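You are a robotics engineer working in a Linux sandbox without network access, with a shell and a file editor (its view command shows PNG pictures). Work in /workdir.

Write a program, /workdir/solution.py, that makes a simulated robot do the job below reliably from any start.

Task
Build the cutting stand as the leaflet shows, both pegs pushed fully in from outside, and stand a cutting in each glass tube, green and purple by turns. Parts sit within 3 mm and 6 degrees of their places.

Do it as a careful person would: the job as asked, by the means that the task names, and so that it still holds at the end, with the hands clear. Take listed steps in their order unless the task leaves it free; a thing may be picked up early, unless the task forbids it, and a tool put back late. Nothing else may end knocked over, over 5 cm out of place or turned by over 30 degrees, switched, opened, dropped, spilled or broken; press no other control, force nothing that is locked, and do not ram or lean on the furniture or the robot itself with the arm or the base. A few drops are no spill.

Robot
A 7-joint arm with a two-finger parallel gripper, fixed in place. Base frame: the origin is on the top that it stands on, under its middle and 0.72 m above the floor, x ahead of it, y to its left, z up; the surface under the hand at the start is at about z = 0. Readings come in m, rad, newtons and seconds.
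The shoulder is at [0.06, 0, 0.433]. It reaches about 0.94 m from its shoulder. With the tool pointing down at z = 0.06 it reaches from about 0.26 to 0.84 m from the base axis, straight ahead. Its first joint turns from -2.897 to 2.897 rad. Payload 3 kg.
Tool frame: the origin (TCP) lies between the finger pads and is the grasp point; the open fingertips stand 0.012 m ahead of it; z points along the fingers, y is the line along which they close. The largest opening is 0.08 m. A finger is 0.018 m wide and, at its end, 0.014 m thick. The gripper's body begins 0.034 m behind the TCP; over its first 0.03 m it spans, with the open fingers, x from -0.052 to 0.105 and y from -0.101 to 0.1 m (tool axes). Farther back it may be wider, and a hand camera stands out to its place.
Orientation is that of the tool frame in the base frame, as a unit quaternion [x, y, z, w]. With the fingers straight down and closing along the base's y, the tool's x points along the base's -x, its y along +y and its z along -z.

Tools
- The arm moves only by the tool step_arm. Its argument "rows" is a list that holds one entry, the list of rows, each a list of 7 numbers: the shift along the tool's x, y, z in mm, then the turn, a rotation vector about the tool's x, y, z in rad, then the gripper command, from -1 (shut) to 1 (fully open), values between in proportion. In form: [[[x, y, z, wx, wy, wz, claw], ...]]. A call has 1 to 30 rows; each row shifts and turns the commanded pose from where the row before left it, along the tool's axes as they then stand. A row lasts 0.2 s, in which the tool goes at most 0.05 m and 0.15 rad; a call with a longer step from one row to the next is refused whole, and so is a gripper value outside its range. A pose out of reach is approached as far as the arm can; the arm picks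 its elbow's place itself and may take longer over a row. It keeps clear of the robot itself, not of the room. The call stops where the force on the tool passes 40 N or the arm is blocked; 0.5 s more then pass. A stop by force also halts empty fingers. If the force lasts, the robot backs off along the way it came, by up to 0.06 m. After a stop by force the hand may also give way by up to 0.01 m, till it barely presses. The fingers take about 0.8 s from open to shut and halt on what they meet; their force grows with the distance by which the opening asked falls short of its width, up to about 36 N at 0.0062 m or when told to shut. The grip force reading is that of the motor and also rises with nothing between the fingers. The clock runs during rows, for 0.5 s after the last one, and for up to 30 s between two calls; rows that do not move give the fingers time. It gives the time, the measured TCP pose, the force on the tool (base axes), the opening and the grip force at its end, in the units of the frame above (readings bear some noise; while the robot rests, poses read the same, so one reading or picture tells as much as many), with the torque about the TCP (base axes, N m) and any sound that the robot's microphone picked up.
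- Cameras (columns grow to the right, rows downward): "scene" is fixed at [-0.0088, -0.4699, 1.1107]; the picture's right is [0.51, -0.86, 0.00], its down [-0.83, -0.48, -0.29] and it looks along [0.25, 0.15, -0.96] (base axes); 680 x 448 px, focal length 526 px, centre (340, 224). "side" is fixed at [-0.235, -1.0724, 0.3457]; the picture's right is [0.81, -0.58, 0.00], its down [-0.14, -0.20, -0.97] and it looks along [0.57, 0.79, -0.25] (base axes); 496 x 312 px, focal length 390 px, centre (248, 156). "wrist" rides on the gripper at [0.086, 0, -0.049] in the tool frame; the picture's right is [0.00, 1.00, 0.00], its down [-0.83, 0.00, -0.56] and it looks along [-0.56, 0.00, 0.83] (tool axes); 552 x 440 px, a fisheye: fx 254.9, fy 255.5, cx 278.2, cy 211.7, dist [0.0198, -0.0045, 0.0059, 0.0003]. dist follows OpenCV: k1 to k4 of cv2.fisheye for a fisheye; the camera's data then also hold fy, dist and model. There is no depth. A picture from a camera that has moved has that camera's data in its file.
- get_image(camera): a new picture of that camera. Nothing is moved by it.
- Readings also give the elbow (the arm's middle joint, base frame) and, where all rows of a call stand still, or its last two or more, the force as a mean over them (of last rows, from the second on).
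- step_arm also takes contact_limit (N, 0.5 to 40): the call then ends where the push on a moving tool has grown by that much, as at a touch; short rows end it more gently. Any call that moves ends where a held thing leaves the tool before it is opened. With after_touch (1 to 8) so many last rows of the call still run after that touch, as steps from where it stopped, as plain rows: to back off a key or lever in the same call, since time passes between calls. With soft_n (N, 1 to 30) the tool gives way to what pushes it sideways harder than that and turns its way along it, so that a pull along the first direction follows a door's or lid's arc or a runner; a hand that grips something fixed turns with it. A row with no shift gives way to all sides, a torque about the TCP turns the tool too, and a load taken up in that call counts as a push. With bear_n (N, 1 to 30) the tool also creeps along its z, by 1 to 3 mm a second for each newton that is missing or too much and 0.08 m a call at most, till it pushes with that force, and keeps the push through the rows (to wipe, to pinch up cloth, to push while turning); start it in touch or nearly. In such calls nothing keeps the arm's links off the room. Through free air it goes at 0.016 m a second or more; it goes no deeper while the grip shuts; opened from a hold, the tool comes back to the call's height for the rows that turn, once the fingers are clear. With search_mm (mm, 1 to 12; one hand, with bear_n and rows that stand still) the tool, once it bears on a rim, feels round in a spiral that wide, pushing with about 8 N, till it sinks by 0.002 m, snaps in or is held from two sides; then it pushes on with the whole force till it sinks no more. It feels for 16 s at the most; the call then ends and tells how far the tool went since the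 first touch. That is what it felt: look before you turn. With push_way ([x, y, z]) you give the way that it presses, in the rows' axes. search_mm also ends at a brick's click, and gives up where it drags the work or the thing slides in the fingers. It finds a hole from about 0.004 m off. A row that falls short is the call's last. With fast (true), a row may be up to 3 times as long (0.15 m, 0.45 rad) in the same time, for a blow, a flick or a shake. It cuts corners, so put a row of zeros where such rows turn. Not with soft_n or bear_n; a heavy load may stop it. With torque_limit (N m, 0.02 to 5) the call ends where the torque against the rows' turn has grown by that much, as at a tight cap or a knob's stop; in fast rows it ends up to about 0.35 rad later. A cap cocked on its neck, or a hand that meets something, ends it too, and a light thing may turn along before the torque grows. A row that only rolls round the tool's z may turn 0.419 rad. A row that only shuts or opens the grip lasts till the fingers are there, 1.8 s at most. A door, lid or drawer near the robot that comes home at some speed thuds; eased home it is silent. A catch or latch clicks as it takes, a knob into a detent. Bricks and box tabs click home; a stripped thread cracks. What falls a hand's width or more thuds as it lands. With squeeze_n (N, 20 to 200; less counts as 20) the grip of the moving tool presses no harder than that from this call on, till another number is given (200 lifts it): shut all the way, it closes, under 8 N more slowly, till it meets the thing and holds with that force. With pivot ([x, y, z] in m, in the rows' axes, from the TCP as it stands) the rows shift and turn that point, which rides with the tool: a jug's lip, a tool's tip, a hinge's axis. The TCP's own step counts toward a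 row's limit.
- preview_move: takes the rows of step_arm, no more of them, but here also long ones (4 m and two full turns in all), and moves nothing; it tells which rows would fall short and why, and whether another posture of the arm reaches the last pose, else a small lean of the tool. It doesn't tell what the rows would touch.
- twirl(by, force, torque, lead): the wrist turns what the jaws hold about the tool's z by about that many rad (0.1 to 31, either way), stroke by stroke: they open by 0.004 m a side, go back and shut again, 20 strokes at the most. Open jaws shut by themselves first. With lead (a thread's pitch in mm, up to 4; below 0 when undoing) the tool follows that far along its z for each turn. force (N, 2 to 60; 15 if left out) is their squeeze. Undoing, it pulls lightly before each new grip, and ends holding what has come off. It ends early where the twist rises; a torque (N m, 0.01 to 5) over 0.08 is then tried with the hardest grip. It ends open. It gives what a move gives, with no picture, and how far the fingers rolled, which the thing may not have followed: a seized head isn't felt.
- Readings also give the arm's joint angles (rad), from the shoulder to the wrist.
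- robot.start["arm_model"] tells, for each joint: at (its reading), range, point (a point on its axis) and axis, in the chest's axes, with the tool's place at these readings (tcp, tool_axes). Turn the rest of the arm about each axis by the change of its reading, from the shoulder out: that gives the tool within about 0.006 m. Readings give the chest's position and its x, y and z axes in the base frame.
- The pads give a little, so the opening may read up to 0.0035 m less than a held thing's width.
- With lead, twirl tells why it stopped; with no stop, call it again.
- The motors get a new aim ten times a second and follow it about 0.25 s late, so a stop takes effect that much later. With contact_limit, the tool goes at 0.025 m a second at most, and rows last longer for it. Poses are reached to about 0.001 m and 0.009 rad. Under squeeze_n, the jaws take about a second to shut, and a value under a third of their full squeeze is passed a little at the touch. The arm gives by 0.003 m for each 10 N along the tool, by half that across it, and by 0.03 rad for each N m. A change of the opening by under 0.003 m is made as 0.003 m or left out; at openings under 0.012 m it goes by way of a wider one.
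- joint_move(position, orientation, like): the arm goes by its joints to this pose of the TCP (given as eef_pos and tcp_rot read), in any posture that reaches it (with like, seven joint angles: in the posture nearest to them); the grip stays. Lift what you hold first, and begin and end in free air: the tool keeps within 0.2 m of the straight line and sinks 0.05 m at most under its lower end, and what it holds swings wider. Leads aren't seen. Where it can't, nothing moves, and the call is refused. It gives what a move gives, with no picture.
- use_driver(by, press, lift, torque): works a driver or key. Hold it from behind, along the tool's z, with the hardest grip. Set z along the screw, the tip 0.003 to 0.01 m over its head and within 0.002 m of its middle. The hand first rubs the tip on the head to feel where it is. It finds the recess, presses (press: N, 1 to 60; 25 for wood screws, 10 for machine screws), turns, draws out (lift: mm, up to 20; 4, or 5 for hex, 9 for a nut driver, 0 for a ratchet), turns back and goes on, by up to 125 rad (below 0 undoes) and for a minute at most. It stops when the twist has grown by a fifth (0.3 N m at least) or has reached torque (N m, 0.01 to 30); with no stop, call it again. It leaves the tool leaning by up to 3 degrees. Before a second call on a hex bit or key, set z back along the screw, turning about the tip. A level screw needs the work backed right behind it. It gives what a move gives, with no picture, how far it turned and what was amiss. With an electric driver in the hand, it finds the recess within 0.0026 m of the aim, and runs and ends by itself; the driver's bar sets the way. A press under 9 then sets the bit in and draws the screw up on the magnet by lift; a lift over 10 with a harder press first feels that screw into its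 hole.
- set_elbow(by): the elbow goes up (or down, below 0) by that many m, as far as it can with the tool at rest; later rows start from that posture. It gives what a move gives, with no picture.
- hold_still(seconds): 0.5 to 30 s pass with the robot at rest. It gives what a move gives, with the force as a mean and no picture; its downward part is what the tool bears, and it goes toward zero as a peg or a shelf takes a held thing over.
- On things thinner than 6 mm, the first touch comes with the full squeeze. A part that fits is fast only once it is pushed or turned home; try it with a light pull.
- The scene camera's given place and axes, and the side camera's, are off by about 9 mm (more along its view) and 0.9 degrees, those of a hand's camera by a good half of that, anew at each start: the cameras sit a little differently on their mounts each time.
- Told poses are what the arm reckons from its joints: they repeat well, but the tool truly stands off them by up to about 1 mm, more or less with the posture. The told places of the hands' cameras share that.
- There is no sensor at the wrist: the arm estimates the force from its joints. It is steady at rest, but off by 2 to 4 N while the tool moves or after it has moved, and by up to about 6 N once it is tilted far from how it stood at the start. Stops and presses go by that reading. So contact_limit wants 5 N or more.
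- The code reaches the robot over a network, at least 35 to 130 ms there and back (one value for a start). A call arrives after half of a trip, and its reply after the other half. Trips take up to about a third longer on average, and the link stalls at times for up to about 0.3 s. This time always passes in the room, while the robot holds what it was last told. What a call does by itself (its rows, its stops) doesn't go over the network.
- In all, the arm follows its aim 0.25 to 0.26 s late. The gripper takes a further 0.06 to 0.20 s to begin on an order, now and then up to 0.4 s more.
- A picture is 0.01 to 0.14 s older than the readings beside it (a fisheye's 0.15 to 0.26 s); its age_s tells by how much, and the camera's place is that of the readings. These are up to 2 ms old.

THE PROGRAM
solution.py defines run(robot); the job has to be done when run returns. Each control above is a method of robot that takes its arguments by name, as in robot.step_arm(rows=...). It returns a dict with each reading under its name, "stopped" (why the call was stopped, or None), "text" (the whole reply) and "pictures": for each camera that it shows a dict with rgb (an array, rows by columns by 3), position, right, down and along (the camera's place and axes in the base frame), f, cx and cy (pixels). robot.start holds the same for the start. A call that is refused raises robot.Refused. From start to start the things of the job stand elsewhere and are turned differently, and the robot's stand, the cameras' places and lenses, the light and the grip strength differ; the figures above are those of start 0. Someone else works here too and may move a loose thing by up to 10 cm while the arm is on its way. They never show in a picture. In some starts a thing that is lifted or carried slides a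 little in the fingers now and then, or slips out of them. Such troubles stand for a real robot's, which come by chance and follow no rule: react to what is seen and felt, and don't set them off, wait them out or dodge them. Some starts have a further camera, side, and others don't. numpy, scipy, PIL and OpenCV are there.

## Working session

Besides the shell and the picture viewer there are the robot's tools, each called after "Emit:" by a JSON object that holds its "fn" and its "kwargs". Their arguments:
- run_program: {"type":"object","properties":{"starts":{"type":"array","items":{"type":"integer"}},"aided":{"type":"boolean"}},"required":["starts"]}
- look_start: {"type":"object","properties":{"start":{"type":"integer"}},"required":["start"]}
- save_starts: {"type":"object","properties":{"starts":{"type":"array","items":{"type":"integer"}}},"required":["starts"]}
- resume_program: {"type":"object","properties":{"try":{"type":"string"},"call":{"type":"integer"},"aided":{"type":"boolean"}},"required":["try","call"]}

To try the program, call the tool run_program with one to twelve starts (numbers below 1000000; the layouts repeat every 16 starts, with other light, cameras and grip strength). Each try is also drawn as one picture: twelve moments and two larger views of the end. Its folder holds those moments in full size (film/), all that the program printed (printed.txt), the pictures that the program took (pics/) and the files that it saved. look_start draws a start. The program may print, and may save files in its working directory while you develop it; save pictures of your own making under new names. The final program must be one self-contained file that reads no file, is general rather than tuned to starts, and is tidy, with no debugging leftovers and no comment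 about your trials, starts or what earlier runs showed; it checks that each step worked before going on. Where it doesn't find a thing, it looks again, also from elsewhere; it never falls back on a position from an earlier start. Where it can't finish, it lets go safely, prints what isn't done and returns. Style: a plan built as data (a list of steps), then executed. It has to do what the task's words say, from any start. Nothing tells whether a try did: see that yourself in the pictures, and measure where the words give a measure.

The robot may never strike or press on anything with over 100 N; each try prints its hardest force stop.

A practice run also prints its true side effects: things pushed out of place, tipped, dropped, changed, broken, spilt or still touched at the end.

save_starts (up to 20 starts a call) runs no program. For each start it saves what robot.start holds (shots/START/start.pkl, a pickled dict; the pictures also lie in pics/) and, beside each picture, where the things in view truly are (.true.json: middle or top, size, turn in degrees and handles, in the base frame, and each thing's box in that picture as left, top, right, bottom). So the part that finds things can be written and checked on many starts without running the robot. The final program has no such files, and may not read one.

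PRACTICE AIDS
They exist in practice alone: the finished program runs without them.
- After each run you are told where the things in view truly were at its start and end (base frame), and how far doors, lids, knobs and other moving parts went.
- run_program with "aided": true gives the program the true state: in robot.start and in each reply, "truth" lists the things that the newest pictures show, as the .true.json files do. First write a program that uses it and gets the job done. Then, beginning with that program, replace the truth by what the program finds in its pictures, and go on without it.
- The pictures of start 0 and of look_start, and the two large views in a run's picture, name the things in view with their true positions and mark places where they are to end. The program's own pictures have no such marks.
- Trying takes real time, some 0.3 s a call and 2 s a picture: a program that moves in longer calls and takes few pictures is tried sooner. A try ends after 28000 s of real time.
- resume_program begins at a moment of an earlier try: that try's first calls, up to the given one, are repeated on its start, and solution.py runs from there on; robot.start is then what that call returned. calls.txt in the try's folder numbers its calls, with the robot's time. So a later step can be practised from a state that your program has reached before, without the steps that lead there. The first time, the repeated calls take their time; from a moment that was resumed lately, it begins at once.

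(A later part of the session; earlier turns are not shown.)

```bash
cd /workdir && cat src/55_plan.py
```

```text
# ---------------------------------------------------------------- ways to take a part and to put it

Take = collections.namedtuple("Take", "part grip approach lift q cost")
Put = collections.namedtuple("Put", "goal way retreat q cost")
Slide = collections.namedtuple("Slide", "grip goal q cost")
Seat = collections.namedtuple("Seat", "goals way")      # goals(grip) gives the part's poses and their costs
# How near to the robot and to tall things the stand and the tray may be left, and how far they may be slid and turned.
LEEWAY = {"base": (0.105, 0.05, (0.02, 0.042, 0.065, 0.09), 36), "tray": (0.078, 0.0, (0.02, 0.042), 24)}
BOARD_MIDDLE = spot(0, 65, 0)


def shifted(T, shifts):
    return [moved(T, shift) for shift in shifts]


class Planner:
    """Finds how a part can be taken from where it is and put at a seat, with the bench as it stands."""

    def __init__(self, bench, part, grazing=False):
        """With grazing, the hand may just touch the table, the board and the leaflet."""
        self.bench, self.part = bench, part
        self.room = bench.room([part])
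        if grazing:
            self.room.least[np.isin(self.room.kinds, ("table", "board", "leaflet"))] = -0.3 * MM
        self.outside = bench.room([part] + bench.group(bench.base) + [bench.board] * (part.kind == "tube"))
        self.brush = (4 if part.kind == "cutting" else 1) * MM      # how far the part's blocks may be cut into

    def hand_tightness(self, tools, options):
        """For tool poses, each with its grip, how tight it is for the open hand, and how far from upright."""
        cost = np.where(spare_reach(tools) > 0, 0.6 * np.arccos(-tools[:, 2, 2].clip(-1, 1)) ** 2, np.inf)
        openings = np.array([grip.opening for grip in options])
        for opening in np.unique(openings):
            some = (openings == opening) & np.isfinite(cost)
            cost[some] += self.room.tightness(tools[some], hand_shape(opening))
        return cost

    def lifts(self):
        """Ways, as shifts, by which the part itself gets free: straight up, or a little up, aside and up."""
        T, shape = self.part.at(), self.part.shape
        resting = self.room.gaps(T[None], shape)[0].clip(None, 0) - 1.5 * self.brush

        def rise(shift, heights, clear):
            return next((shift + h * EZ for h in heights if self.room.gap(moved(T, shift + h * EZ)[None], shape)[0] > clear),
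                        shift + heights[-1] * EZ)

        free = rise(0 * EZ, (0.012, 0.026, 0.048), 0.003)
        ways = [[free]] + [[free, free + far * heading(yaw_of(T) + angle * DEG)]
                           for far in (0.03, 0.06, 0.11) for angle in range(0, 360, 45)]
        found = []
        for way in ways:
            way = way + [rise(way[-1], (0.05, 0.075, 0.1, 0.13), SWING_MARGIN)]
            poses = line_up(shifted(T, [0 * EZ] + way), 0.006)
            cost = self.room.tightness(poses, shape, resting).max() + self.room.tightness(poses[-1:], shape)[0]
            found.append((cost + (len(way) > 2) * (1 + 5 * np.linalg.norm(way[1][:2])), way))
        return sorted((entry for entry in found if np.isfinite(entry[0])), key=lambda entry: entry[0])

    def ways_out(self, tool, hand, T, more=()):
        """The ways, as shifts, by which the open hand gets clear of the part at T, each with its cost."""
        own, back = Room([Body("own", self.part.shape, T)]), -tool[:3, 2]
        if self.part.kind == "cutting" and T[2, 2] > 0.7:       # a rising hand would lift it by its leaves
            level = unit(back * [1, 1, 0])
            ways = [[0.06 * level], [0.045 * level, 0.045 * level + 0.06 * back], [0.045 * level, 0.045 * level + 0.07 * EZ]]
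        else:
            ways = [[0.06 * back], [0.06 * EZ], [0.025 * back, 0.025 * back + 0.06 * EZ]]
        for way in (*ways, *more):
            poses = line_up(shifted(tool, [0 * EZ] + way), 0.006)
            cost, gaps = self.room.tightness(poses, hand)[2:].max(), own.gap(poses, hand)
            if np.isfinite(cost) and gaps.min() > min(gaps[0], 0) - self.brush and self.room.gap(poses[-1:], hand)[0] > 0.005:
                yield cost, way

    def take(self, grip, lifts):
        """How to come at the part with a grip and to lift it; None where that can't be done."""
        tool, hand = self.part.at() @ grip.T, hand_shape(grip.opening)
        for extra, lift in lifts:
            tight = self.room.tightness(line_up(shifted(tool, [0 * EZ] + lift), 0.008), hand_shape(grip.width))
            if np.isfinite(tight.max()):
                for cost, way in self.ways_out(tool, hand, self.part.at(), [lift]):
                    effort, q = self.room.posture_path(shifted(tool, way[::-1] + [0 * EZ] + lift), [(hand, np.eye(4))])
                    if q is not None:
                        return Take(self.part, grip, way[::-1], lift, q[0], extra + tight[2:].max() + cost + effort)
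                return None
        return None

    def put(self, grip, goal, way):
        """How to bring the part to a goal along a way of shifts, and to leave it there; None where that can't be done."""
        tool, shape = goal @ grip.T, self.part.shape
        loads = [(hand_shape(grip.width), np.eye(4)), (shape, inv(grip.T))]
        poses = line_up(shifted(tool, way + [0 * EZ]), 0.008)
        resting = self.outside.gaps(goal[None], shape)[0].clip(0) - 2 * MM
        tight = self.room.tightness(poses, loads[0][0]).max() + self.outside.tightness(poses @ loads[1][1], shape, resting).max()
        if np.isfinite(tight):
            for cost, retreat in self.ways_out(tool, hand_shape(grip.opening), goal):
                effort, q = self.room.posture_path(shifted(tool, way + [0 * EZ] + retreat), loads)
                return None if q is None else Put(goal, way, retreat, q[0], tight + cost + effort)
        return None

    def goals(self, options, seat):
        """Every pair of a grip and a goal at which the hand has room, as (cost, index of the grip, goal)."""
        entries = [(cost, index, goal) for index, grip in enumerate(options) for goal, cost in zip(*seat.goals(grip))]
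        costs, indices, goals = (np.array(column) for column in zip(*entries))
        tools = goals @ np.array([grip.T for grip in options])[indices]
        costs = costs + self.hand_tightness(tools, [options[index] for index in indices])
        return [entry for entry in zip(costs, indices, goals) if np.isfinite(entry[0])]

    def best_put(self, options, seat):
        """The best of these grips for putting the part at a seat, and how to do it; (None, None) if none will do."""
        grip, best = None, None
        for cost, index, goal in sorted(self.goals(options, seat), key=lambda entry: entry[0]):
            if best and cost > best.cost - 0.1:
                break
            put = self.put(options[index], goal, seat.way)
            if put and (not best or cost + put.cost < best.cost):
                grip, best = options[index], put._replace(cost=cost + put.cost)
        return grip, best

    def best_take(self, options, seat):
        """The best way to take the part such that it can then be put at the seat; None if there is none."""
        tools, lifts, own = self.part.at() @ np.array([grip.T for grip in options]), self.lifts(), Room([self.part])
        costs = np.array([grip.cost for grip in options]) + self.hand_tightness(tools, options)
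        for failed in self.bench.tried:
            costs += 2 * np.exp(-np.linalg.norm((tools - failed)[:, :3] * [2, 2, 2, 40], axis=(1, 2)))
        order = [index for index in np.argsort(costs)[:np.isfinite(costs).sum()]
                 if own.gap(tools[index, None], hand_shape(options[index].opening))[0] > MM - self.brush]
        takes, puts, best, tried = {}, {}, None, 0
        for batch in np.array_split(order, len(order) // 120 + 1) if order and lifts else ():
            if best:
                break
            pairs = [(costs[batch[k]] + cost, batch[k], goal) for cost, k, goal in self.goals([options[i] for i in batch], seat)]
            for cost, index, goal in sorted(pairs, key=lambda entry: entry[0]):
                if best and (cost > best.cost - 0.5 or tried > 60):
                    break
                key = np.round(goal @ options[index].T, 3).tobytes()
                if takes.get(index, True) is None or puts.get(key, True) is None:
                    continue
                tried += bool(best)
                if index not in takes:
                    takes[index] = self.take(options[index], lifts)
                if takes[index] and key not in puts:
                    puts[key] = self.put(options[index], goal, seat.way)
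                if takes[index] and puts[key] and (not best or cost + takes[index].cost + puts[key].cost < best.cost):
                    best = takes[index]._replace(cost=cost + takes[index].cost + puts[key].cost)
        return best

    def slide(self, options, goal):
        """The best way to slide the part over the table to a goal with one of these grips; None if there is none."""
        group, found = self.bench.group(self.part), []
        room, riders = self.bench.room(group), Room(group[1:] + [self.bench.table])
        for grip in options:
            hand, (start, end) = hand_shape(grip.opening), np.array([self.part.at(), goal]) @ grip.T
            corners = [moved(start, 0.06 * EZ), start, end, moved(end, 0.06 * EZ)]
            cost = grip.cost + room.tightness(line_up(corners), hand).max() + riders.tightness(start[None], hand)[0]
            effort, q = room.posture_path(corners, [(hand, np.eye(4))]) if np.isfinite(cost) else (np.inf, None)
            if q is not None:
                found.append(Slide(grip, goal, q[0], cost + effort))
        return min(found, key=lambda slide: slide.cost, default=None)

    def free_slide(self, goals):
        """The slide to the first of these goals that the part gets to without running into anything; or None."""
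        room = self.bench.room(self.bench.group(self.part) + [self.bench.table])
        for goal in goals:
            gaps = room.gap(line_up([self.part.T, goal], 0.005, 0.03), self.part.shape)
            slide = gaps.min() >= min(gaps[0], 0.01) and gaps[-1] > 0.01 and self.slide(grips(self.part.kind), goal)
            if slide:
                return slide
        return None

    def elbow_room(self, origin, points):
        """A short slide that gives these points of the part (mm) more room; None if they have enough."""
        bench, T, (from_robot, from_others, reaches, turn) = self.bench, self.part.T, LEEWAY[self.part.kind]
        goals = np.array([T] + [moved(origin @ turned(yaw * DEG), far * heading(way * DEG))
                                for far in reaches for way in range(0, 360, 30) for yaw in steps(turn, 6)])
        places = (np.array([[x, y, 0, 1000] for x, y in points]) * MM @ goals.transpose(0, 2, 1))[..., :3] * [1, 1, 0] + 0.09 * EZ
        tall = [body for body in bench.bodies if body.kind in ("tube", "leaflet", "cutting")]
        robot, others = (ball_gaps(places, np.zeros(len(points)), Room(bodies).blocks).min(2) for bodies in ([bench.mounting], tall))
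        if robot[0].min() > from_robot and others[0].min() >= from_others:
            return None
        cost = (((from_robot + 0.045 - robot).clip(0) / 0.03) ** 2 + ((0.08 - others).clip(0) / 0.03) ** 2).sum(1)
        cost += (((np.linalg.norm(places, axis=-1) - 0.67).clip(0) / 0.04) ** 2).sum(1)
        cost += np.linalg.norm((goals - T)[:, :3] * [0.5, 0.5, 0, 8], axis=(1, 2))
        return self.free_slide(goals[np.argsort(cost)[:(cost < cost[0] - 1).sum()]])

    def way_back(self, origin):
        """A slide that takes the board back to its first pose, or else nearer to it; None if it is near enough."""
        def strayed(T):
            return np.linalg.norm(gap(origin @ BOARD_MIDDLE, T @ BOARD_MIDDLE) / np.array([0.03, 18 * DEG]))

        now = strayed(self.part.T)
        goals = [origin @ BOARD_MIDDLE @ pose(far * heading(way * DEG), yaw * DEG * EZ) @ inv(BOARD_MIDDLE)
                 for far in (0, 0.012, 0.024, 0.04, 0.06) for way in range(0, 360, 30 if far else 360) for yaw in steps(60, 7.5)]
        return None if now < 1 else self.free_slide(sorted((T for T in goals if strayed(T) < now - 0.4), key=strayed))

    def parking(self, shunned=()):
        """A seat on a free part of the table, unlike the shunned poses, or for a tube in its rack."""
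        bench, part = self.bench, self.part
        if part.kind == "tube":
            holes = [bench.board.T @ spot(x, 0, SHEET + 1, yaw) for x in RACK_HOLES for yaw in range(0, 360, 30)]
            return Seat(lambda grip: (holes, np.zeros(len(holes))), [0.125 * EZ])
        row = np.linspace(bench.tray.T[:3, 3], bench.board.T[:3, 3], 16)
        spots = (row[:, None] + np.outer(steps(0.24, 0.04), bench.board.T[:3, 1])).reshape(-1, 3) * [1, 1, 0]
        free = ball_gaps(spots[:, None] + 0.03 * EZ, np.zeros(1), bench.room([part, bench.table]).blocks).min((1, 2))
        cost = ((np.linalg.norm(spots, axis=1) - 0.52) / 0.15) ** 2 + ((0.17 - free).clip(0) / 0.03) ** 2
        up = part.at()[2, :3]
        if part.kind != "cutting":
            ups = [np.round(up / np.abs(up).max() / 1.999)]
        else:
            ups = np.array([unit(up * [1, 1, 0])] if abs(up[2]) < 0.7 else [EX, -EX, EY, -EY]) + 0.08 * EZ
        goals, costs = [], []
        for up, index, yaw in itertools.product(ups, np.argsort(cost)[:4], np.arange(12) * 30 * DEG):
            T = turned(yaw) @ inv(frame((0, 0, 0), up, np.roll(up, 1)))
            middles, axes, half = placed(T[None], part.shape)
            lowest = (middles[:, 2] - (np.abs(axes[:, 2]) * half).sum(1)).min()
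            for drop in np.array([1.2, 7, 14, 24]) * MM:
                goals.append(moved(T, spots[index] - middles[0] * [1, 1, 0] + (drop - lowest) * EZ))
                costs.append(cost[index] - 30 * lowest + 300 * drop + (part.kind == "cutting") * (1 + T[:3, 2] @ unit(spots[index])))
        for T in shunned:
            costs = costs + 4 * np.exp(-np.linalg.norm((goals - T)[:, :2] * [1.5, 1.5, 1.5, 8], axis=(1, 2)))
        return Seat(lambda grip: (goals, costs), [0.06 * EZ])
```

```bash
cd /workdir && cat src/30_reach.py; sed -n 280,300p runs/069_start30021/log.txt | cut -c1-190; sed -n 352,380p runs/069_start30021/log.txt | cut -c1-190; sed -n 408,422p runs/069_start30021/log.txt | cut -c1-190
```

```text
# ---------------------------------------------------------------- the arm's geometry

SHOULDER = np.array([0.06, 0.0, 0.433])
UPPER_ARM, FOREARM = np.array([0.0825, 0, 0.316]), np.array([-0.0825, 0, 0.384])
WRIST_OFFSET, HAND_LENGTH = 0.088, 0.207
Q_LOW = np.array([-2.862, -1.727, -2.862, 0.105, -2.862, -0.575, -3.647])
Q_HIGH = np.array([2.862, 1.727, 2.862, 3.036, 2.862, 3.124, 2.076])
# Balls that cover the links: link, place in its axes, radius (mm).
BALLS = np.array([
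    [0, 0, 0, -170, 62], [0, 0, -25, -100, 66], [0, 0, -62, -30, 66], [0, 0, -66, 0, 64],
    [1, 0, 66, 0, 64], [1, 0, 62, 30, 66], [1, 0, 25, 100, 66], [1, 0, 0, 160, 62],
    [2, -82, 0, -100, 62], [2, -50, 25, -55, 64], [2, 0, 56, 0, 58],
    [3, 0, -56, 0, 58], [3, -50, -25, 55, 64], [3, -82, 0, 100, 62],
    [4, 0, 0, -235, 60], [4, 0, 42, -185, 54], [4, 0, 76, -135, 40], [4, 0, 84, -85, 40], [4, 0, 76, -40, 46],
    [4, 0, 70, 0, 54],
    [5, 0, 5, 0, 56], [5, -44, 0, -5, 58], [5, -88, 0, -10, 54], [5, -88, 0, 40, 50]])
BALL_LINK, BALL_AT, BALL_RADIUS = BALLS[:, 0], BALLS[:, 1:4] * MM, BALLS[:, 4] * MM


def about(axis, angle):
    """Rotation matrices about one of the three axes."""
    R = np.zeros(np.shape(angle) + (3, 3))
    i, j = (axis + 1) % 3, (axis + 2) % 3
    R[..., axis, axis] = 1
    R[..., i, i] = R[..., j, j] = np.cos(angle)
    R[..., j, i], R[..., i, j] = np.sin(angle), -np.sin(angle)
    return R


def wrap(angle, middle=0.0):
    return (angle - middle + np.pi) % (2 * np.pi) - np.pi + middle


def forward(q):
    """The tool's pose and the middles of the balls, for a stack of postures."""
    turns = [about(2, q[..., 0])]
    for joint in range(1, 7):
        turns.append(turns[-1] @ about(1 if joint % 2 else 2, q[..., joint]))
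    elbow = SHOULDER + turns[2] @ UPPER_ARM
    wrist = elbow + turns[3] @ FOREARM
    tool = pose(wrist - WRIST_OFFSET * turns[5][..., 0] + HAND_LENGTH * turns[6][..., 2])
    tool[..., :3, :3] = turns[6]
    origins = [SHOULDER, SHOULDER, elbow, elbow, wrist, wrist]
    return tool, np.stack([origins[link] + turns[link] @ at for link, at in zip(BALL_LINK, BALL_AT)], -2)


def postures(T, last=np.linspace(Q_LOW[6] + 0.02, Q_HIGH[6] - 0.02, 100)):
    """The postures that reach a pose of the tool, at these angles of the last joint."""
    R6 = T[:3, :3] @ about(2, -last)
    span = T[:3, 3] - HAND_LENGTH * T[:3, 2] + WRIST_OFFSET * R6[..., 0] - SHOULDER
    a, b = np.linalg.norm(UPPER_ARM), np.linalg.norm(FOREARM)
    straight = np.arctan2(UPPER_ARM[0], UPPER_ARM[2]) - np.arctan2(FOREARM[0], FOREARM[2])
    found = []
    with np.errstate(invalid="ignore"):
        q4 = straight + np.arccos(((span ** 2).sum(-1) - a * a - b * b) / (2 * a * b))
        span4 = UPPER_ARM @ about(1, q4) + FOREARM
        span6 = np.einsum("nji,nj->ni", R6, span)
        swing = np.arccos(span4[:, 2] / np.hypot(span6[:, 0], span6[:, 2]))
        for side in (1, -1):
            q6 = wrap(np.arctan2(-span6[:, 0], span6[:, 2]) + side * swing, 1.27)
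            span5 = np.einsum("nij,nj->ni", about(1, q6), span6)
            q5 = wrap(np.arctan2(span4[:, 1], span4[:, 0]) - np.arctan2(span5[:, 1], span5[:, 0]))
            R3 = R6 @ about(1, -q6) @ about(2, -q5) @ about(1, -q4)
            for lean in (1, -1):
                q1 = np.arctan2(lean * R3[:, 1, 2], lean * R3[:, 0, 2])
                q3 = np.arctan2(lean * R3[:, 2, 1], -lean * R3[:, 2, 0])
                found.append(np.stack([q1, lean * np.arccos(R3[:, 2, 2].clip(-1, 1)), q3, q4, q5, q6, last], -1))
        q = np.concatenate(found)
        return q[((q > Q_LOW) & (q < Q_HIGH)).all(-1)]


def strain(q):
    """How awkward postures are: near a joint's limit, stretched out, or twisted away from elbow-up."""
    spare = np.minimum(q - Q_LOW, Q_HIGH - q)
    spare[..., 3] = np.minimum(3 * (Q_HIGH[3] - q[..., 3]), q[..., 3] - 0.6)
    return (8 * (np.maximum(0.4 - spare, 0) ** 2).sum(-1) + 0.25 * q[..., 2] ** 2 + 0.12 * q[..., 4] ** 2
            + 0.4 * np.maximum(np.abs(q[..., 0]) - 2.0, 0))


def follow(q, poses):
    """The posture q and those that follow it along these poses; None where the arm can't go on smoothly."""
    path = [q]
    for T in poses:
        options = postures(T, q[6] + np.linspace(-0.5, 0.5, 41))
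        jump = np.linalg.norm(options - q, axis=-1)
        if not len(options) or jump.min() > 0.9:
            return None
        q = options[np.argmin(jump + 0.3 * strain(options))]
        path.append(q)


def spare_reach(poses):
    """By how much poses are within reach, by a quick test that passes all that the arm can reach, and some more."""
    span = poses[..., :3, 3] - HAND_LENGTH * poses[..., :3, 2] - SHOULDER
    along = (span * poses[..., :3, 2]).sum(-1)
    across = np.sqrt(np.maximum((span ** 2).sum(-1) - along ** 2, 0))
    return np.minimum(0.718 - np.hypot(along, across - WRIST_OFFSET), np.hypot(along, across + WRIST_OFFSET) - 0.22)


def line_up(corners, shift=0.012, turn=0.1):
    """Poses close together along the straight ways from each of these poses to the next."""
    poses = [corners[0][None]]
    for A, B in zip(corners, corners[1:]):
        distance, angle = gap(A, B)
        count = int(np.ceil(max(distance / shift, angle / turn, 1e-6)))
        poses.append(blend(A, B, np.arange(1, count + 1) / count))
    return np.concatenate(poses)


# ---------------------------------------------------------------- free room

FAR = 0.03      # gaps are measured up to this
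ARM_MARGIN, SWING_MARGIN = 0.012, 0.025
CHANCE = np.random.default_rng(0)       # for the stops on a way round things
LEAST_GAP = {"mounting": 3.0, "leaflet": 4.0, "counter": 8.0, "cutting": -9.0}     # mm; leaves may be brushed


def placed(poses, shape):
    """Middles, axes and half sizes of a shape's blocks at each of these poses."""
    blocks = np.array(shape.blocks)
    middle = np.einsum("kij,mj->kmi", poses[:, :3, :3], blocks[:, :3]) + poses[:, None, :3, 3]
    return (middle.reshape(-1, 3), np.repeat(poses[:, :3, :3], len(blocks), 0), np.tile(blocks[:, 3:], (len(poses), 1)))


def block_gaps(a, b):
    """At least how far blocks are apart, pair by pair, by their separating axes."""
    (middle_a, axes_a, half_a), (middle_b, axes_b, half_b) = a, b
    R = axes_a.transpose(0, 2, 1) @ axes_b
    t = np.einsum("nki,nk->ni", axes_a, middle_b - middle_a)
    size, i, j = np.abs(R), [1, 2, 0], [2, 0, 1]
    faces_a = np.abs(t) - half_a - np.einsum("nij,nj->ni", size, half_b)
    faces_b = np.abs(np.einsum("nij,ni->nj", R, t)) - half_b - np.einsum("nij,ni->nj", size, half_a)
    crossed = (np.abs(t[:, j, None] * R[:, i] - t[:, i, None] * R[:, j])
               - half_a[:, i, None] * size[:, j] - half_a[:, j, None] * size[:, i]
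               - half_b[:, None, i] * size[:, :, j] - half_b[:, None, j] * size[:, :, i])
    sine = np.sqrt(np.maximum(1 - R ** 2, 1e-9))
    crossed = np.where(sine > 0.05, crossed / sine, -1).reshape(-1, 9)
    return np.hstack([faces_a, faces_b, crossed]).max(1)


def ball_gaps(middles, radii, blocks):
    """Gaps between balls (..., balls, 3) and blocks, as (..., balls, blocks)."""
    centre, axes, half = blocks
    off = np.abs(np.einsum("...nk,nki->...ni", middles[..., None, :] - centre, axes)) - half
    return np.linalg.norm(np.maximum(off, 0), axis=-1) - radii[:, None]


class Room:
    """The blocks of these bodies, to be kept clear of."""

    def __init__(self, bodies):
        parts = [placed(body.at()[None], body.shape) for body in bodies]
        self.blocks = tuple(np.concatenate(column) for column in zip(*parts))
        self.extent = np.einsum("nij,nj->ni", np.abs(self.blocks[1]), self.blocks[2])
        self.kinds = np.array([body.kind for body in bodies for _ in body.shape.blocks])
        self.least = np.array([LEAST_GAP.get(kind, 0.7) * MM for kind in self.kinds])

    def gaps(self, poses, shape, far=FAR):
        """For a shape at each of these poses, the gap to each block of the room, up to far."""
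        middle, axes, half = placed(poses, shape)
        extent = np.einsum("nij,nj->ni", np.abs(axes), half) + far
        near = np.ones((len(middle), len(self.extent)), bool)
        for axis in range(3):
            near &= np.abs(middle[:, axis, None] - self.blocks[0][:, axis]) < extent[:, axis, None] + self.extent[:, axis]
        mine, theirs = np.nonzero(near)
        gaps = np.full(near.shape, far)
        gaps[mine, theirs] = block_gaps((middle[mine], axes[mine], half[mine]), [c[theirs] for c in self.blocks])
        return gaps.reshape(len(poses), -1, len(self.extent)).min(1).clip(None, far)

    def tightness(self, poses, shape, exempt=None):
        """A cost for each pose that grows as the shape comes near to blocks, and is infinite where it's too near.

        exempt gives for each block a gap that is accepted as it is.
        """
        chunks = np.array_split(poses, len(poses) // 800 + 1)
        gaps = np.concatenate([self.gaps(chunk, shape, 0.016) for chunk in chunks if len(chunk)] or [self.least[None][:0]])
        if exempt is not None:
            gaps[gaps >= exempt] = FAR
        cost = np.where(self.kinds == "cutting", 0.5 - gaps / 0.008, 1 - (gaps - self.least) / 0.007).clip(0) ** 2
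        return np.where((gaps < self.least).any(1), np.inf, cost.sum(1))

    def gap(self, poses, shape):
        return self.gaps(poses, shape).min(1)

    def arm_gap(self, q, loads):
        """For a stack of postures, the least gap round the arm's links: to the room, to each other and to the loads.

        loads lists the shapes that go with the tool, each with its pose in the tool's axes.
        """
        tool, balls = forward(q)
        column, inner, outer, wrist = BALL_LINK <= 1, BALL_LINK <= 2, BALL_LINK >= 2, BALL_LINK >= 4
        apart = np.linalg.norm(balls[:, column, None] - balls[:, None, wrist], axis=-1)
        least = (apart - BALL_RADIUS[column, None] - BALL_RADIUS[wrist]).min((1, 2)) + 0.01
        tall = self.blocks[0][:, 2] + self.extent[:, 2] > balls[:, outer, 2].min() - BALL_RADIUS.max() - FAR
        gaps = ball_gaps(balls[:, outer], BALL_RADIUS[outer], [c[tall] for c in self.blocks])
        least = np.minimum(least, gaps.min((1, 2), initial=FAR))
        for shape, T in loads:
            back = inv(tool @ T)
            local = np.einsum("kij,knj->kni", back[:, :3, :3], balls[:, inner]) + back[:, None, :3, 3]
            least = np.minimum(least, ball_gaps(local, BALL_RADIUS[inner], placed(np.eye(4)[None], shape)).min((1, 2)))
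        return least

    def load_gap(self, tools, loads):
        return np.min([self.gap(tools @ T, shape) for shape, T in loads], 0)

    def posture_gap(self, q, loads):
        return np.minimum(self.load_gap(forward(q)[0], loads), self.arm_gap(q, loads))

    def posture_path(self, corners, loads, near=None):
        """The easiest postures along these poses of the tool that keep clear, with their cost; or (inf, None)."""
        options = postures(corners[0])
        cost = strain(options) + (0 if near is None else 0.12 * np.abs(options - near).sum(-1))
        options, cost = options[np.argsort(cost)], np.sort(cost)
        poses = line_up(corners, 0.05, 0.3)[1:]
        for _ in range(6):
            if not len(options):
                break
            if self.arm_gap(options[:1], loads)[0] > ARM_MARGIN:
                path = follow(options[0], poses)
                if path is not None and self.arm_gap(path, loads).min() > ARM_MARGIN:
                    return cost[0] - strain(path[0]) + strain(path).max(), path
            other = np.abs(options - options[0]).max(-1) > 0.5
            options, cost = options[other], cost[other]
        return np.inf, None

    def swing_clear(self, a, b, loads):
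        """Whether the arm can go straight by its joints from one posture to another."""
        q = np.linspace(a, b, int(np.abs(b - a).max() / 0.035) + 3)
        places = forward(q)[0][:, :3, 3]
        share = np.clip((places - places[0]) @ unit(places[-1] - places[0]), 0, np.linalg.norm(places[-1] - places[0]))
        stray = np.linalg.norm(places - places[0] - share[:, None] * unit(places[-1] - places[0]), axis=-1)
        if stray.max() > 0.17 or places[:, 2].min() < places[[0, -1], 2].min() - 0.035:
            return False
        gaps, gone = self.posture_gap(q, loads), np.abs(q - a).max(-1)
        leeway = np.minimum(gaps[0] + 0.05 * gone, gaps[-1] + 0.05 * gone[::-1]) - 0.002
        return bool((gaps >= np.minimum(SWING_MARGIN, leeway)).all())

    def exits(self, q, loads):
        """Postures in freer air, near and far, that the tool reaches from this one on a straight line."""
        tool, found = forward(q)[0], []
        ways = [EZ, -tool[:3, 2]] + [unit(up * EZ + heading(turn * DEG)) for up in (2, 0.6) for turn in range(0, 360, 45)]
        lines = pose(np.arange(27)[:, None] * 0.01 * np.array(ways)[:, None]) @ tool
        gaps = self.load_gap(lines.reshape(-1, 4, 4), loads).reshape(len(ways), -1)
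        for length in (6, 15, 26):
            least = gaps[:, :length + 1].min(1)
            cost = np.array(ways) @ -EZ - 150 * gaps[:, length] - 60 * least
            for index in np.argsort(cost):
                path = follow(q, lines[index, length % 5 + 5:length + 1:5]) if least[index] > min(gaps[0, 0] - MM, 0.005) else None
                if path is not None and self.arm_gap(path[1:], loads).min() > ARM_MARGIN:
                    found.append(path[-1])
                    break
        return found

    def shortest(self, first, stops, last, loads, barred):
        """The shortest way by these stops from the first of the first postures to the last of the last; or None."""
        nodes, queue, reached = [*first, *stops, *last], [(0.0, 0, 0, False, [])], set()
        while queue:
            length, i, j, straight, legs = heapq.heappop(queue)
            if j in reached or any(np.abs(np.array([nodes[i], nodes[j]]) - leg).max() < 0.1 for leg in barred if j):
                continue
            if j and not straight and not self.swing_clear(nodes[i], nodes[j], loads):
                continue
            reached.add(j)
            if j == len(nodes) - 1:
                return [(nodes[k], straight) for k, straight in legs]
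            for k in set(range(len(nodes))) - reached:
                tight = j == 0 and k < len(first) or k == len(nodes) - 1 and j >= len(nodes) - len(last)
                for straight in {False, tight}:
                    cost = np.abs(nodes[k] - nodes[j]).max() * (1 + 4 * straight) + 0.5 + 2 * straight
                    heapq.heappush(queue, (length + cost, j, k, straight, legs + [(k, straight)]))
        return None

    def route(self, start, goal, loads, barred):
        """A short way from one posture to another that has none of the barred legs; None if there is none.

        Each leg is a posture, and whether it takes a careful straight move of the tool, as in a tight spot.
        """
        legs = self.shortest([start], [], [goal], loads, barred)
        if legs:
            return legs
        first, last = [start] + self.exits(start, loads), self.exits(goal, loads) + [goal]
        hubs = [np.array([np.arctan2(*(forward(q)[0][:3, 3] - SHOULDER)[1::-1]).clip(-2.6, 2.6), -0.2, 0, 2.15, 0, 1.19, q[6]])
                for q in (start, goal)]
        known = np.array(first + hubs + last)
        stops = np.array(hubs + [(a + b) / 2 for a in first[-2:] for b in last[-3:-1]])
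        for count in (0, 80, 400, 800):
            a, b = known[CHANCE.integers(len(known), size=(2, count))]
            more = a + CHANCE.uniform(size=(count, 1)) ** 2 * (b - a) + CHANCE.normal(scale=0.3, size=(count, 7))
            stops = np.concatenate([stops, more.clip(Q_LOW + 0.1, Q_HIGH - 0.1)])
            legs = self.shortest(first, stops[self.posture_gap(stops, loads) >= SWING_MARGIN], last, loads, barred)
            if legs:
                return legs
        return None
[339]   short -0.6304645110750753
[342]     stand 0.79 392 False [ 406.41 -316.83   21.13    0.11    0.06   -1.66] lean 0.0
[342]   sight tube Match(share=0.7463477679093679, count=15) [-0.17  0.23 -0.12 -0.3  -0.21  0.  ]
[342] === step tube 5 in the stand t 568.1 cpu 70
[342] take tube True (np.float64(1.0), array([  0.,   0., 102., 180.,  30., 120.]))
[346] recognise tube Match(share=0.7892112446155537, count=90) [ 0.42 -0.12 -0.17  0.24  0.03  0.07]
  [347] STOP row 4 touch F=[6.8, 0.9, 0.9]
!! tube 5 in the stand: the tube couldn't be reached
[347] === step tube 5 in the stand t 578.9 cpu 71
[354] search board True [ 740.82 -335.72    0.      0.      0.     -0.27]
[360]   candidate tube 0.91 Match(share=0.8021601158090764, count=28) [ 840.58 -334.71    6.92    0.33    0.83   -0.03]
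[360]   candidate tube -0.03 Match(share=0.35568686963125434, count=32) [ 639.98 -334.5     8.48    0.29    0.03   -0.03]
[360]   candidate tube 0.14 Match(share=0.2535779918208833, count=32) [ 691.67 -334.33    7.77   -1.26   -0.19   -0.03]
[360]   candidate tube -0.03 Match(share=0.33132341750636884, count=41) [ 740.61 -334.69    8.76    1.02   -0.29   -0.04]
[360]   candidate tube -0.07 Match(share=0.3691777828634975, count=28) [ 789.03 -334.56    8.65    1.75    1.56   -0.01]
[360]   candidate tube 0.88 Match(share=0.7594746556858738, count=30) [ 841.34 -335.22    6.9     0.      0.48   -0.03]
[360]   candidate tube -0.2 Match(share=0.0, count=0) [ 326.44 -314.51   17.22    0.11    0.06   -1.66]
[360]   candidate tube -1.2 Match(share=0.0, count=0) [ 366.43 -315.67   17.17    0.11    0.06   -1.66]
[360]   candidate tube -1.2 Match(share=0.0, count=0) [ 406.41 -316.83   17.13    0.11    0.06   -1.66]
[360]   candidate tube -1.2 Match(share=0.0, count=0) [ 446.39 -317.98   17.09    0.11    0.06   -1.66]
[360]   candidate tube -1.2 Match(share=0.0, count=0) [ 486.38 -319.14   17.05    0.11    0.06   -1.66]
[419]   sight green cutting Match(share=np.float64(1.0), count=20) [ 1.31 -8.44  6.91 -2.2  -1.41 41.06]
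[422]     stand 0.82 626 False [ 407.06 -317.51   21.46   -0.23    0.11   -1.75] lean -0.0
[422]   sight green cutting Match(share=np.float64(0.9722222222222222), count=36) [ 4.6  -3.14  0.62 -1.22 -4.81 37.06]
[422] === step purple cutting in tube 2 t 725.3 cpu 83
[422] take purple cutting True (np.float64(3.5), array([  -4.81,   -1.81,  112.04, -180.  ,   60.  , -159.41]))
[430] recognise purple cutting Match(share=np.float64(0.8484848484848485), count=33) [-3.41 -0.74 -1.65  0.29  2.09  3.82]
[430] take purple cutting True (np.float64(3.0), array([  -4.69,   -2.11,  112.04, -180.  ,   60.  , -155.76]))
[435] recognise purple cutting Match(share=np.float64(0.8181818181818182), count=33) [-0.73 -0.01  0.93 -0.31  0.25 -0.6 ]
[438] width 0.0018 squeeze 0.0 off [-0.05 -0.16  0.09  0.25 -0.11  0.02]
!! purple cutting in tube 2: the purple cutting wasn't caught
[439] === step green cutting in tube 3 t 753.9 cpu 84
[448] search board True [ 773.04 -305.23    0.      0.      0.     -5.42]
[448] take green cutting False (np.float64(9.2), array([  -6.68,    2.46,  117.23, -150.23,  -86.81,  -49.79]))
[454] recognise green cutting Match(share=np.float64(0.13636363636363635), count=44) [  0.27   1.73  -2.51   2.09   1.12 -12.05]
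!! green cutting in tube 3: the green cutting isn't where it was
[454] === step purple cutting in tube 4 t 779.6 cpu 86
[466] search green cutting True [ 878.46 -109.93    9.8    85.99   60.57 -103.08]
[466] take purple cutting True (np.float64(3.1), array([  -4.78,   -1.9 ,  112.04, -180.  ,   60.  , -158.26]))
[473] recognise purple cutting Match(share=np.float64(0.9090909090909091), count=33) [ 2.2   0.64 -0.02  0.01 -1.21 -5.47]
[473] take purple cutting True (np.float64(3.1), array([  -4.61,   -2.29,  112.04, -180.  ,   60.  , -153.62]))
  [476] STOP the force on the tool passed its limit at 59 N (the readings are from after the stop); the commanded pose is now the measured one F=[3.8, 0.2, 0.0]
!! purple cutting in tube 4: the arm met something on its way
[477] === step green cutting in tube 5 t 818.8 cpu 89
[477] take green cutting True (np.float64(4.4), array([ -10.17,    3.13,  115.22, -180.  ,   60.  ,  162.91]))
[484] recognise green cutting Match(share=np.float64(1.0), count=46) [-0.44  0.41 -0.41  0.42 -0.51 -4.89]
[484] take green cutting True (np.float64(4.1), array([ -10.4 ,    2.26,  115.22, -180.  ,   60.  ,  167.73]))
[489] recognise green cutting Match(share=np.float64(1.0), count=46) [-0.27  0.2   0.17  0.03  0.13  0.07]
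[492] width 0.0042 squeeze 5.8 off [-0.3   0.24  0.56  0.16  0.08 -0.09]
[499]     held 0.97 37 [-2.6  -0.39 -2.37 -3.08 -0.05 -1.43]
[540]     stand 0.76 317 False [ 407.07 -316.25   22.06   -0.     -0.07   -1.84] lean -0.0
[540]   inside [  0.52  -1.95 -19.46]
[547]     stand 0.71 270 False [ 407.53 -315.56   21.53    0.26   -0.04   -1.67] lean 0.0
[547]   sight purple cutting Match(share=np.float64(0.8888888888888888), count=18) [ 7.03 -5.17 -0.03  0.28  1.05 -1.28]
[551]     stand 0.81 649 False [ 407.28 -317.41   21.6    -0.22    0.02   -1.69] lean 0.0
[551]   sight purple cutting Match(share=np.float64(0.8055555555555556), count=36) [ 6.13 -4.52 -0.24  0.77  1.42 -0.53]
[551] === step green cutting in tube 3 t 954.0 cpu 97
[551] take green cutting False None
[557] recognise green cutting Match(share=np.float64(0.23529411764705882), count=34) [ -0.42   1.5   -7.73   0.11   0.37 -24.58]
!! green cutting in tube 3: the green cutting isn't where it was
[557] === step purple cutting in tube 4 t 963.5 cpu 98
[569] search green cutting True [ 730.46 -143.     10.07   20.02   87.89 -177.64]
[581] search purple cutting True [ 682.41 -257.95   10.04   78.22  -54.67   98.24]
[581] take purple cutting False (np.float64(12.6), array([   8.33,    4.47,  116.56, -141.85,  -84.06,  170.64]))
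[587] recognise purple cutting Match(share=np.float64(0.9772727272727273), count=44) [ 0.36  0.29  0.06  0.28 -0.9   6.16]
```

```bash
cd /workdir && ls && wc -l src/* && cat build.sh && cat t24.py
```

```text
ba0.py
ba1.py
build.sh
cal0.npy
cal7.npy
dev.py
devtail.py
dims.py
dims2.py
dims3.py
e1.py
ed.py
empty.py
fit7.pkl
head_x.py
hm.py
kin.py
lg.sh
lib0.py
mkres.py
ov.py
pics
py
restore.py
runs
scenecal.pkl
sheet.py
shots
sol_035.py
solution.py
src
src_008
src_018
src_024
src_028
src_031
src_035
src_054
src_068
start0
states8.pkl
syn1.txt
t1.py
t10.py
t11.py
t12.py
t13.py
t14.py
t15.py
t16.py
t17.py
t18.py
t19.py
t2.py
t20.py
t21.py
t22.py
t23.py
t24.py
t25.py
t26.py
t27.py
t28.py
t29.py
t3.py
t30.py
t31.py
t32.py
t33.py
t34.py
t35.py
t36.py
t37.py
t38.py
t39.py
t4.py
t40.py
t41.py
t42.py
t43.py
t44.py
t45.py
t46.py
t47.py
t48.py
t49.py
t5.py
t50.py
t51.py
t52.py
t53.py
t54.py
t55.py
t56.py
t57.py
t58.py
t59.py
t6.py
t60.py
t61.py
t62.py
t63.py
t64.py
t65.py
t66.py
t67.py
t68.py
t69.py
t7.py
t70.py
t71.py
t72.py
t73.py
t74.py
t75.py
t76.py
t77.py
t78.py
t79.py
t8.py
t80.py
t81.py
t82.py
t83.py
t84.py
t85.py
t9.py
t90.py
t91.py
t92.py
t93.py
t94.py
top.py
util.py
v
x1.py
x2.py
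x3.py
x4.py
x43.py
x5.py
x6.py
x7.py
xp.py
xq.py
xr.py
xs.py
xt.py
   100 src/00_head.py
   301 src/10_shapes.py
   313 src/20_vision.py
   168 src/25_plants.py
   296 src/30_reach.py
   117 src/40_arm.py
   135 src/50_grips.py
   219 src/55_plan.py
   155 src/60_loosen.py
   343 src/70_bench.py
   402 src/75_work.py
   261 src/80_job.py
    72 src/90_run.py
  2882 total
#!/bin/bash
cd /workdir
if [ "$1" = final ]; then cat src/*.py | grep -v '# dev$' > solution.py; else cat src/*.py devtail.py > solution.py; fi
[ -n "$2" ] && cat $2 >> solution.py
python -c "import ast;ast.parse(open('solution.py').read())" && wc -l solution.py
from dev import *
def bench_at(run,n):
    L,N=run_data(run); st=[x for x in N if x[0]<=n][-1][2]
    m=n
    while isinstance(L[m][2],str) or 'eef_pos' not in L[m][2]: m-=1
    class R: start=dict(L[m][2]); Refused=Trouble
    R.start['pictures']=L[0][2]['pictures']
    arm=Arm(R); arm.first={c:View(p,arm.mounts[c],toolof(L[0][2]),.08) for c,p in L[0][2]['pictures'].items()}
    bench=Bench(arm); w=Builder(bench)
    for k,T in st['mounts'].items(): arm.mounts[k].T=T
    pool=[bench.board,bench.tray,bench.base,bench.leaflet,bench.counter]+bench.parts+bench.bodies
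    by={'hand':arm.hand,'board':bench.board,'tray':bench.tray,'base':bench.base,None:None}
    every=[]; bench.bodies=[]
    for (name,kind,col,W,T,par),known in zip(st['bodies'],st['known']):
        c=[b for b in pool if b.name==name]
        if c: b=c[0]; pool.remove(b)
        else: b=Body(name,cutting_shape(),kind=kind,colour=col); bench.parts.append(b)
        b.T,b.parent=T,by[par]; every.append(b)
        if known: bench.bodies.append(b)
        if par=='hand': w.part=b
    arm.opening=st['opening']; w.anchor=st['anchor']; w.way_out=st['way_out']
    if st['grip']: w.grip=Grip(*st['grip'])
    for k,T in st['homes']: w.homes[every[k]]=T
    return w
if __name__=='__main__':
    w=bench_at('013_start4',574); b=w.bench; L,_=run_data('013_start4')
    for n in range(568,575): print(n,show(toolof(L[n][2])),np.array(L[n][2]['joint angles']),L[n][2]['stopped'])
    q=np.array(L[569][2]['joint angles']); room=b.room(); loads=b.loads()
    print(show(forward(q)[0]), room.arm_gap(q[None],loads), room.load_gap(forward(q[None])[0],loads))
    step=PLAN[5][3]; put=w.plan_put(seat_of(step,'tube',b.base.T)); print(put.q, show(forward(put.q)[0]))
    print(room.arm_gap(put.q[None],loads), room.load_gap(forward(put.q[None])[0],loads))
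    print(list(itertools.islice(room.routes(q,put.q,loads),2)))
```

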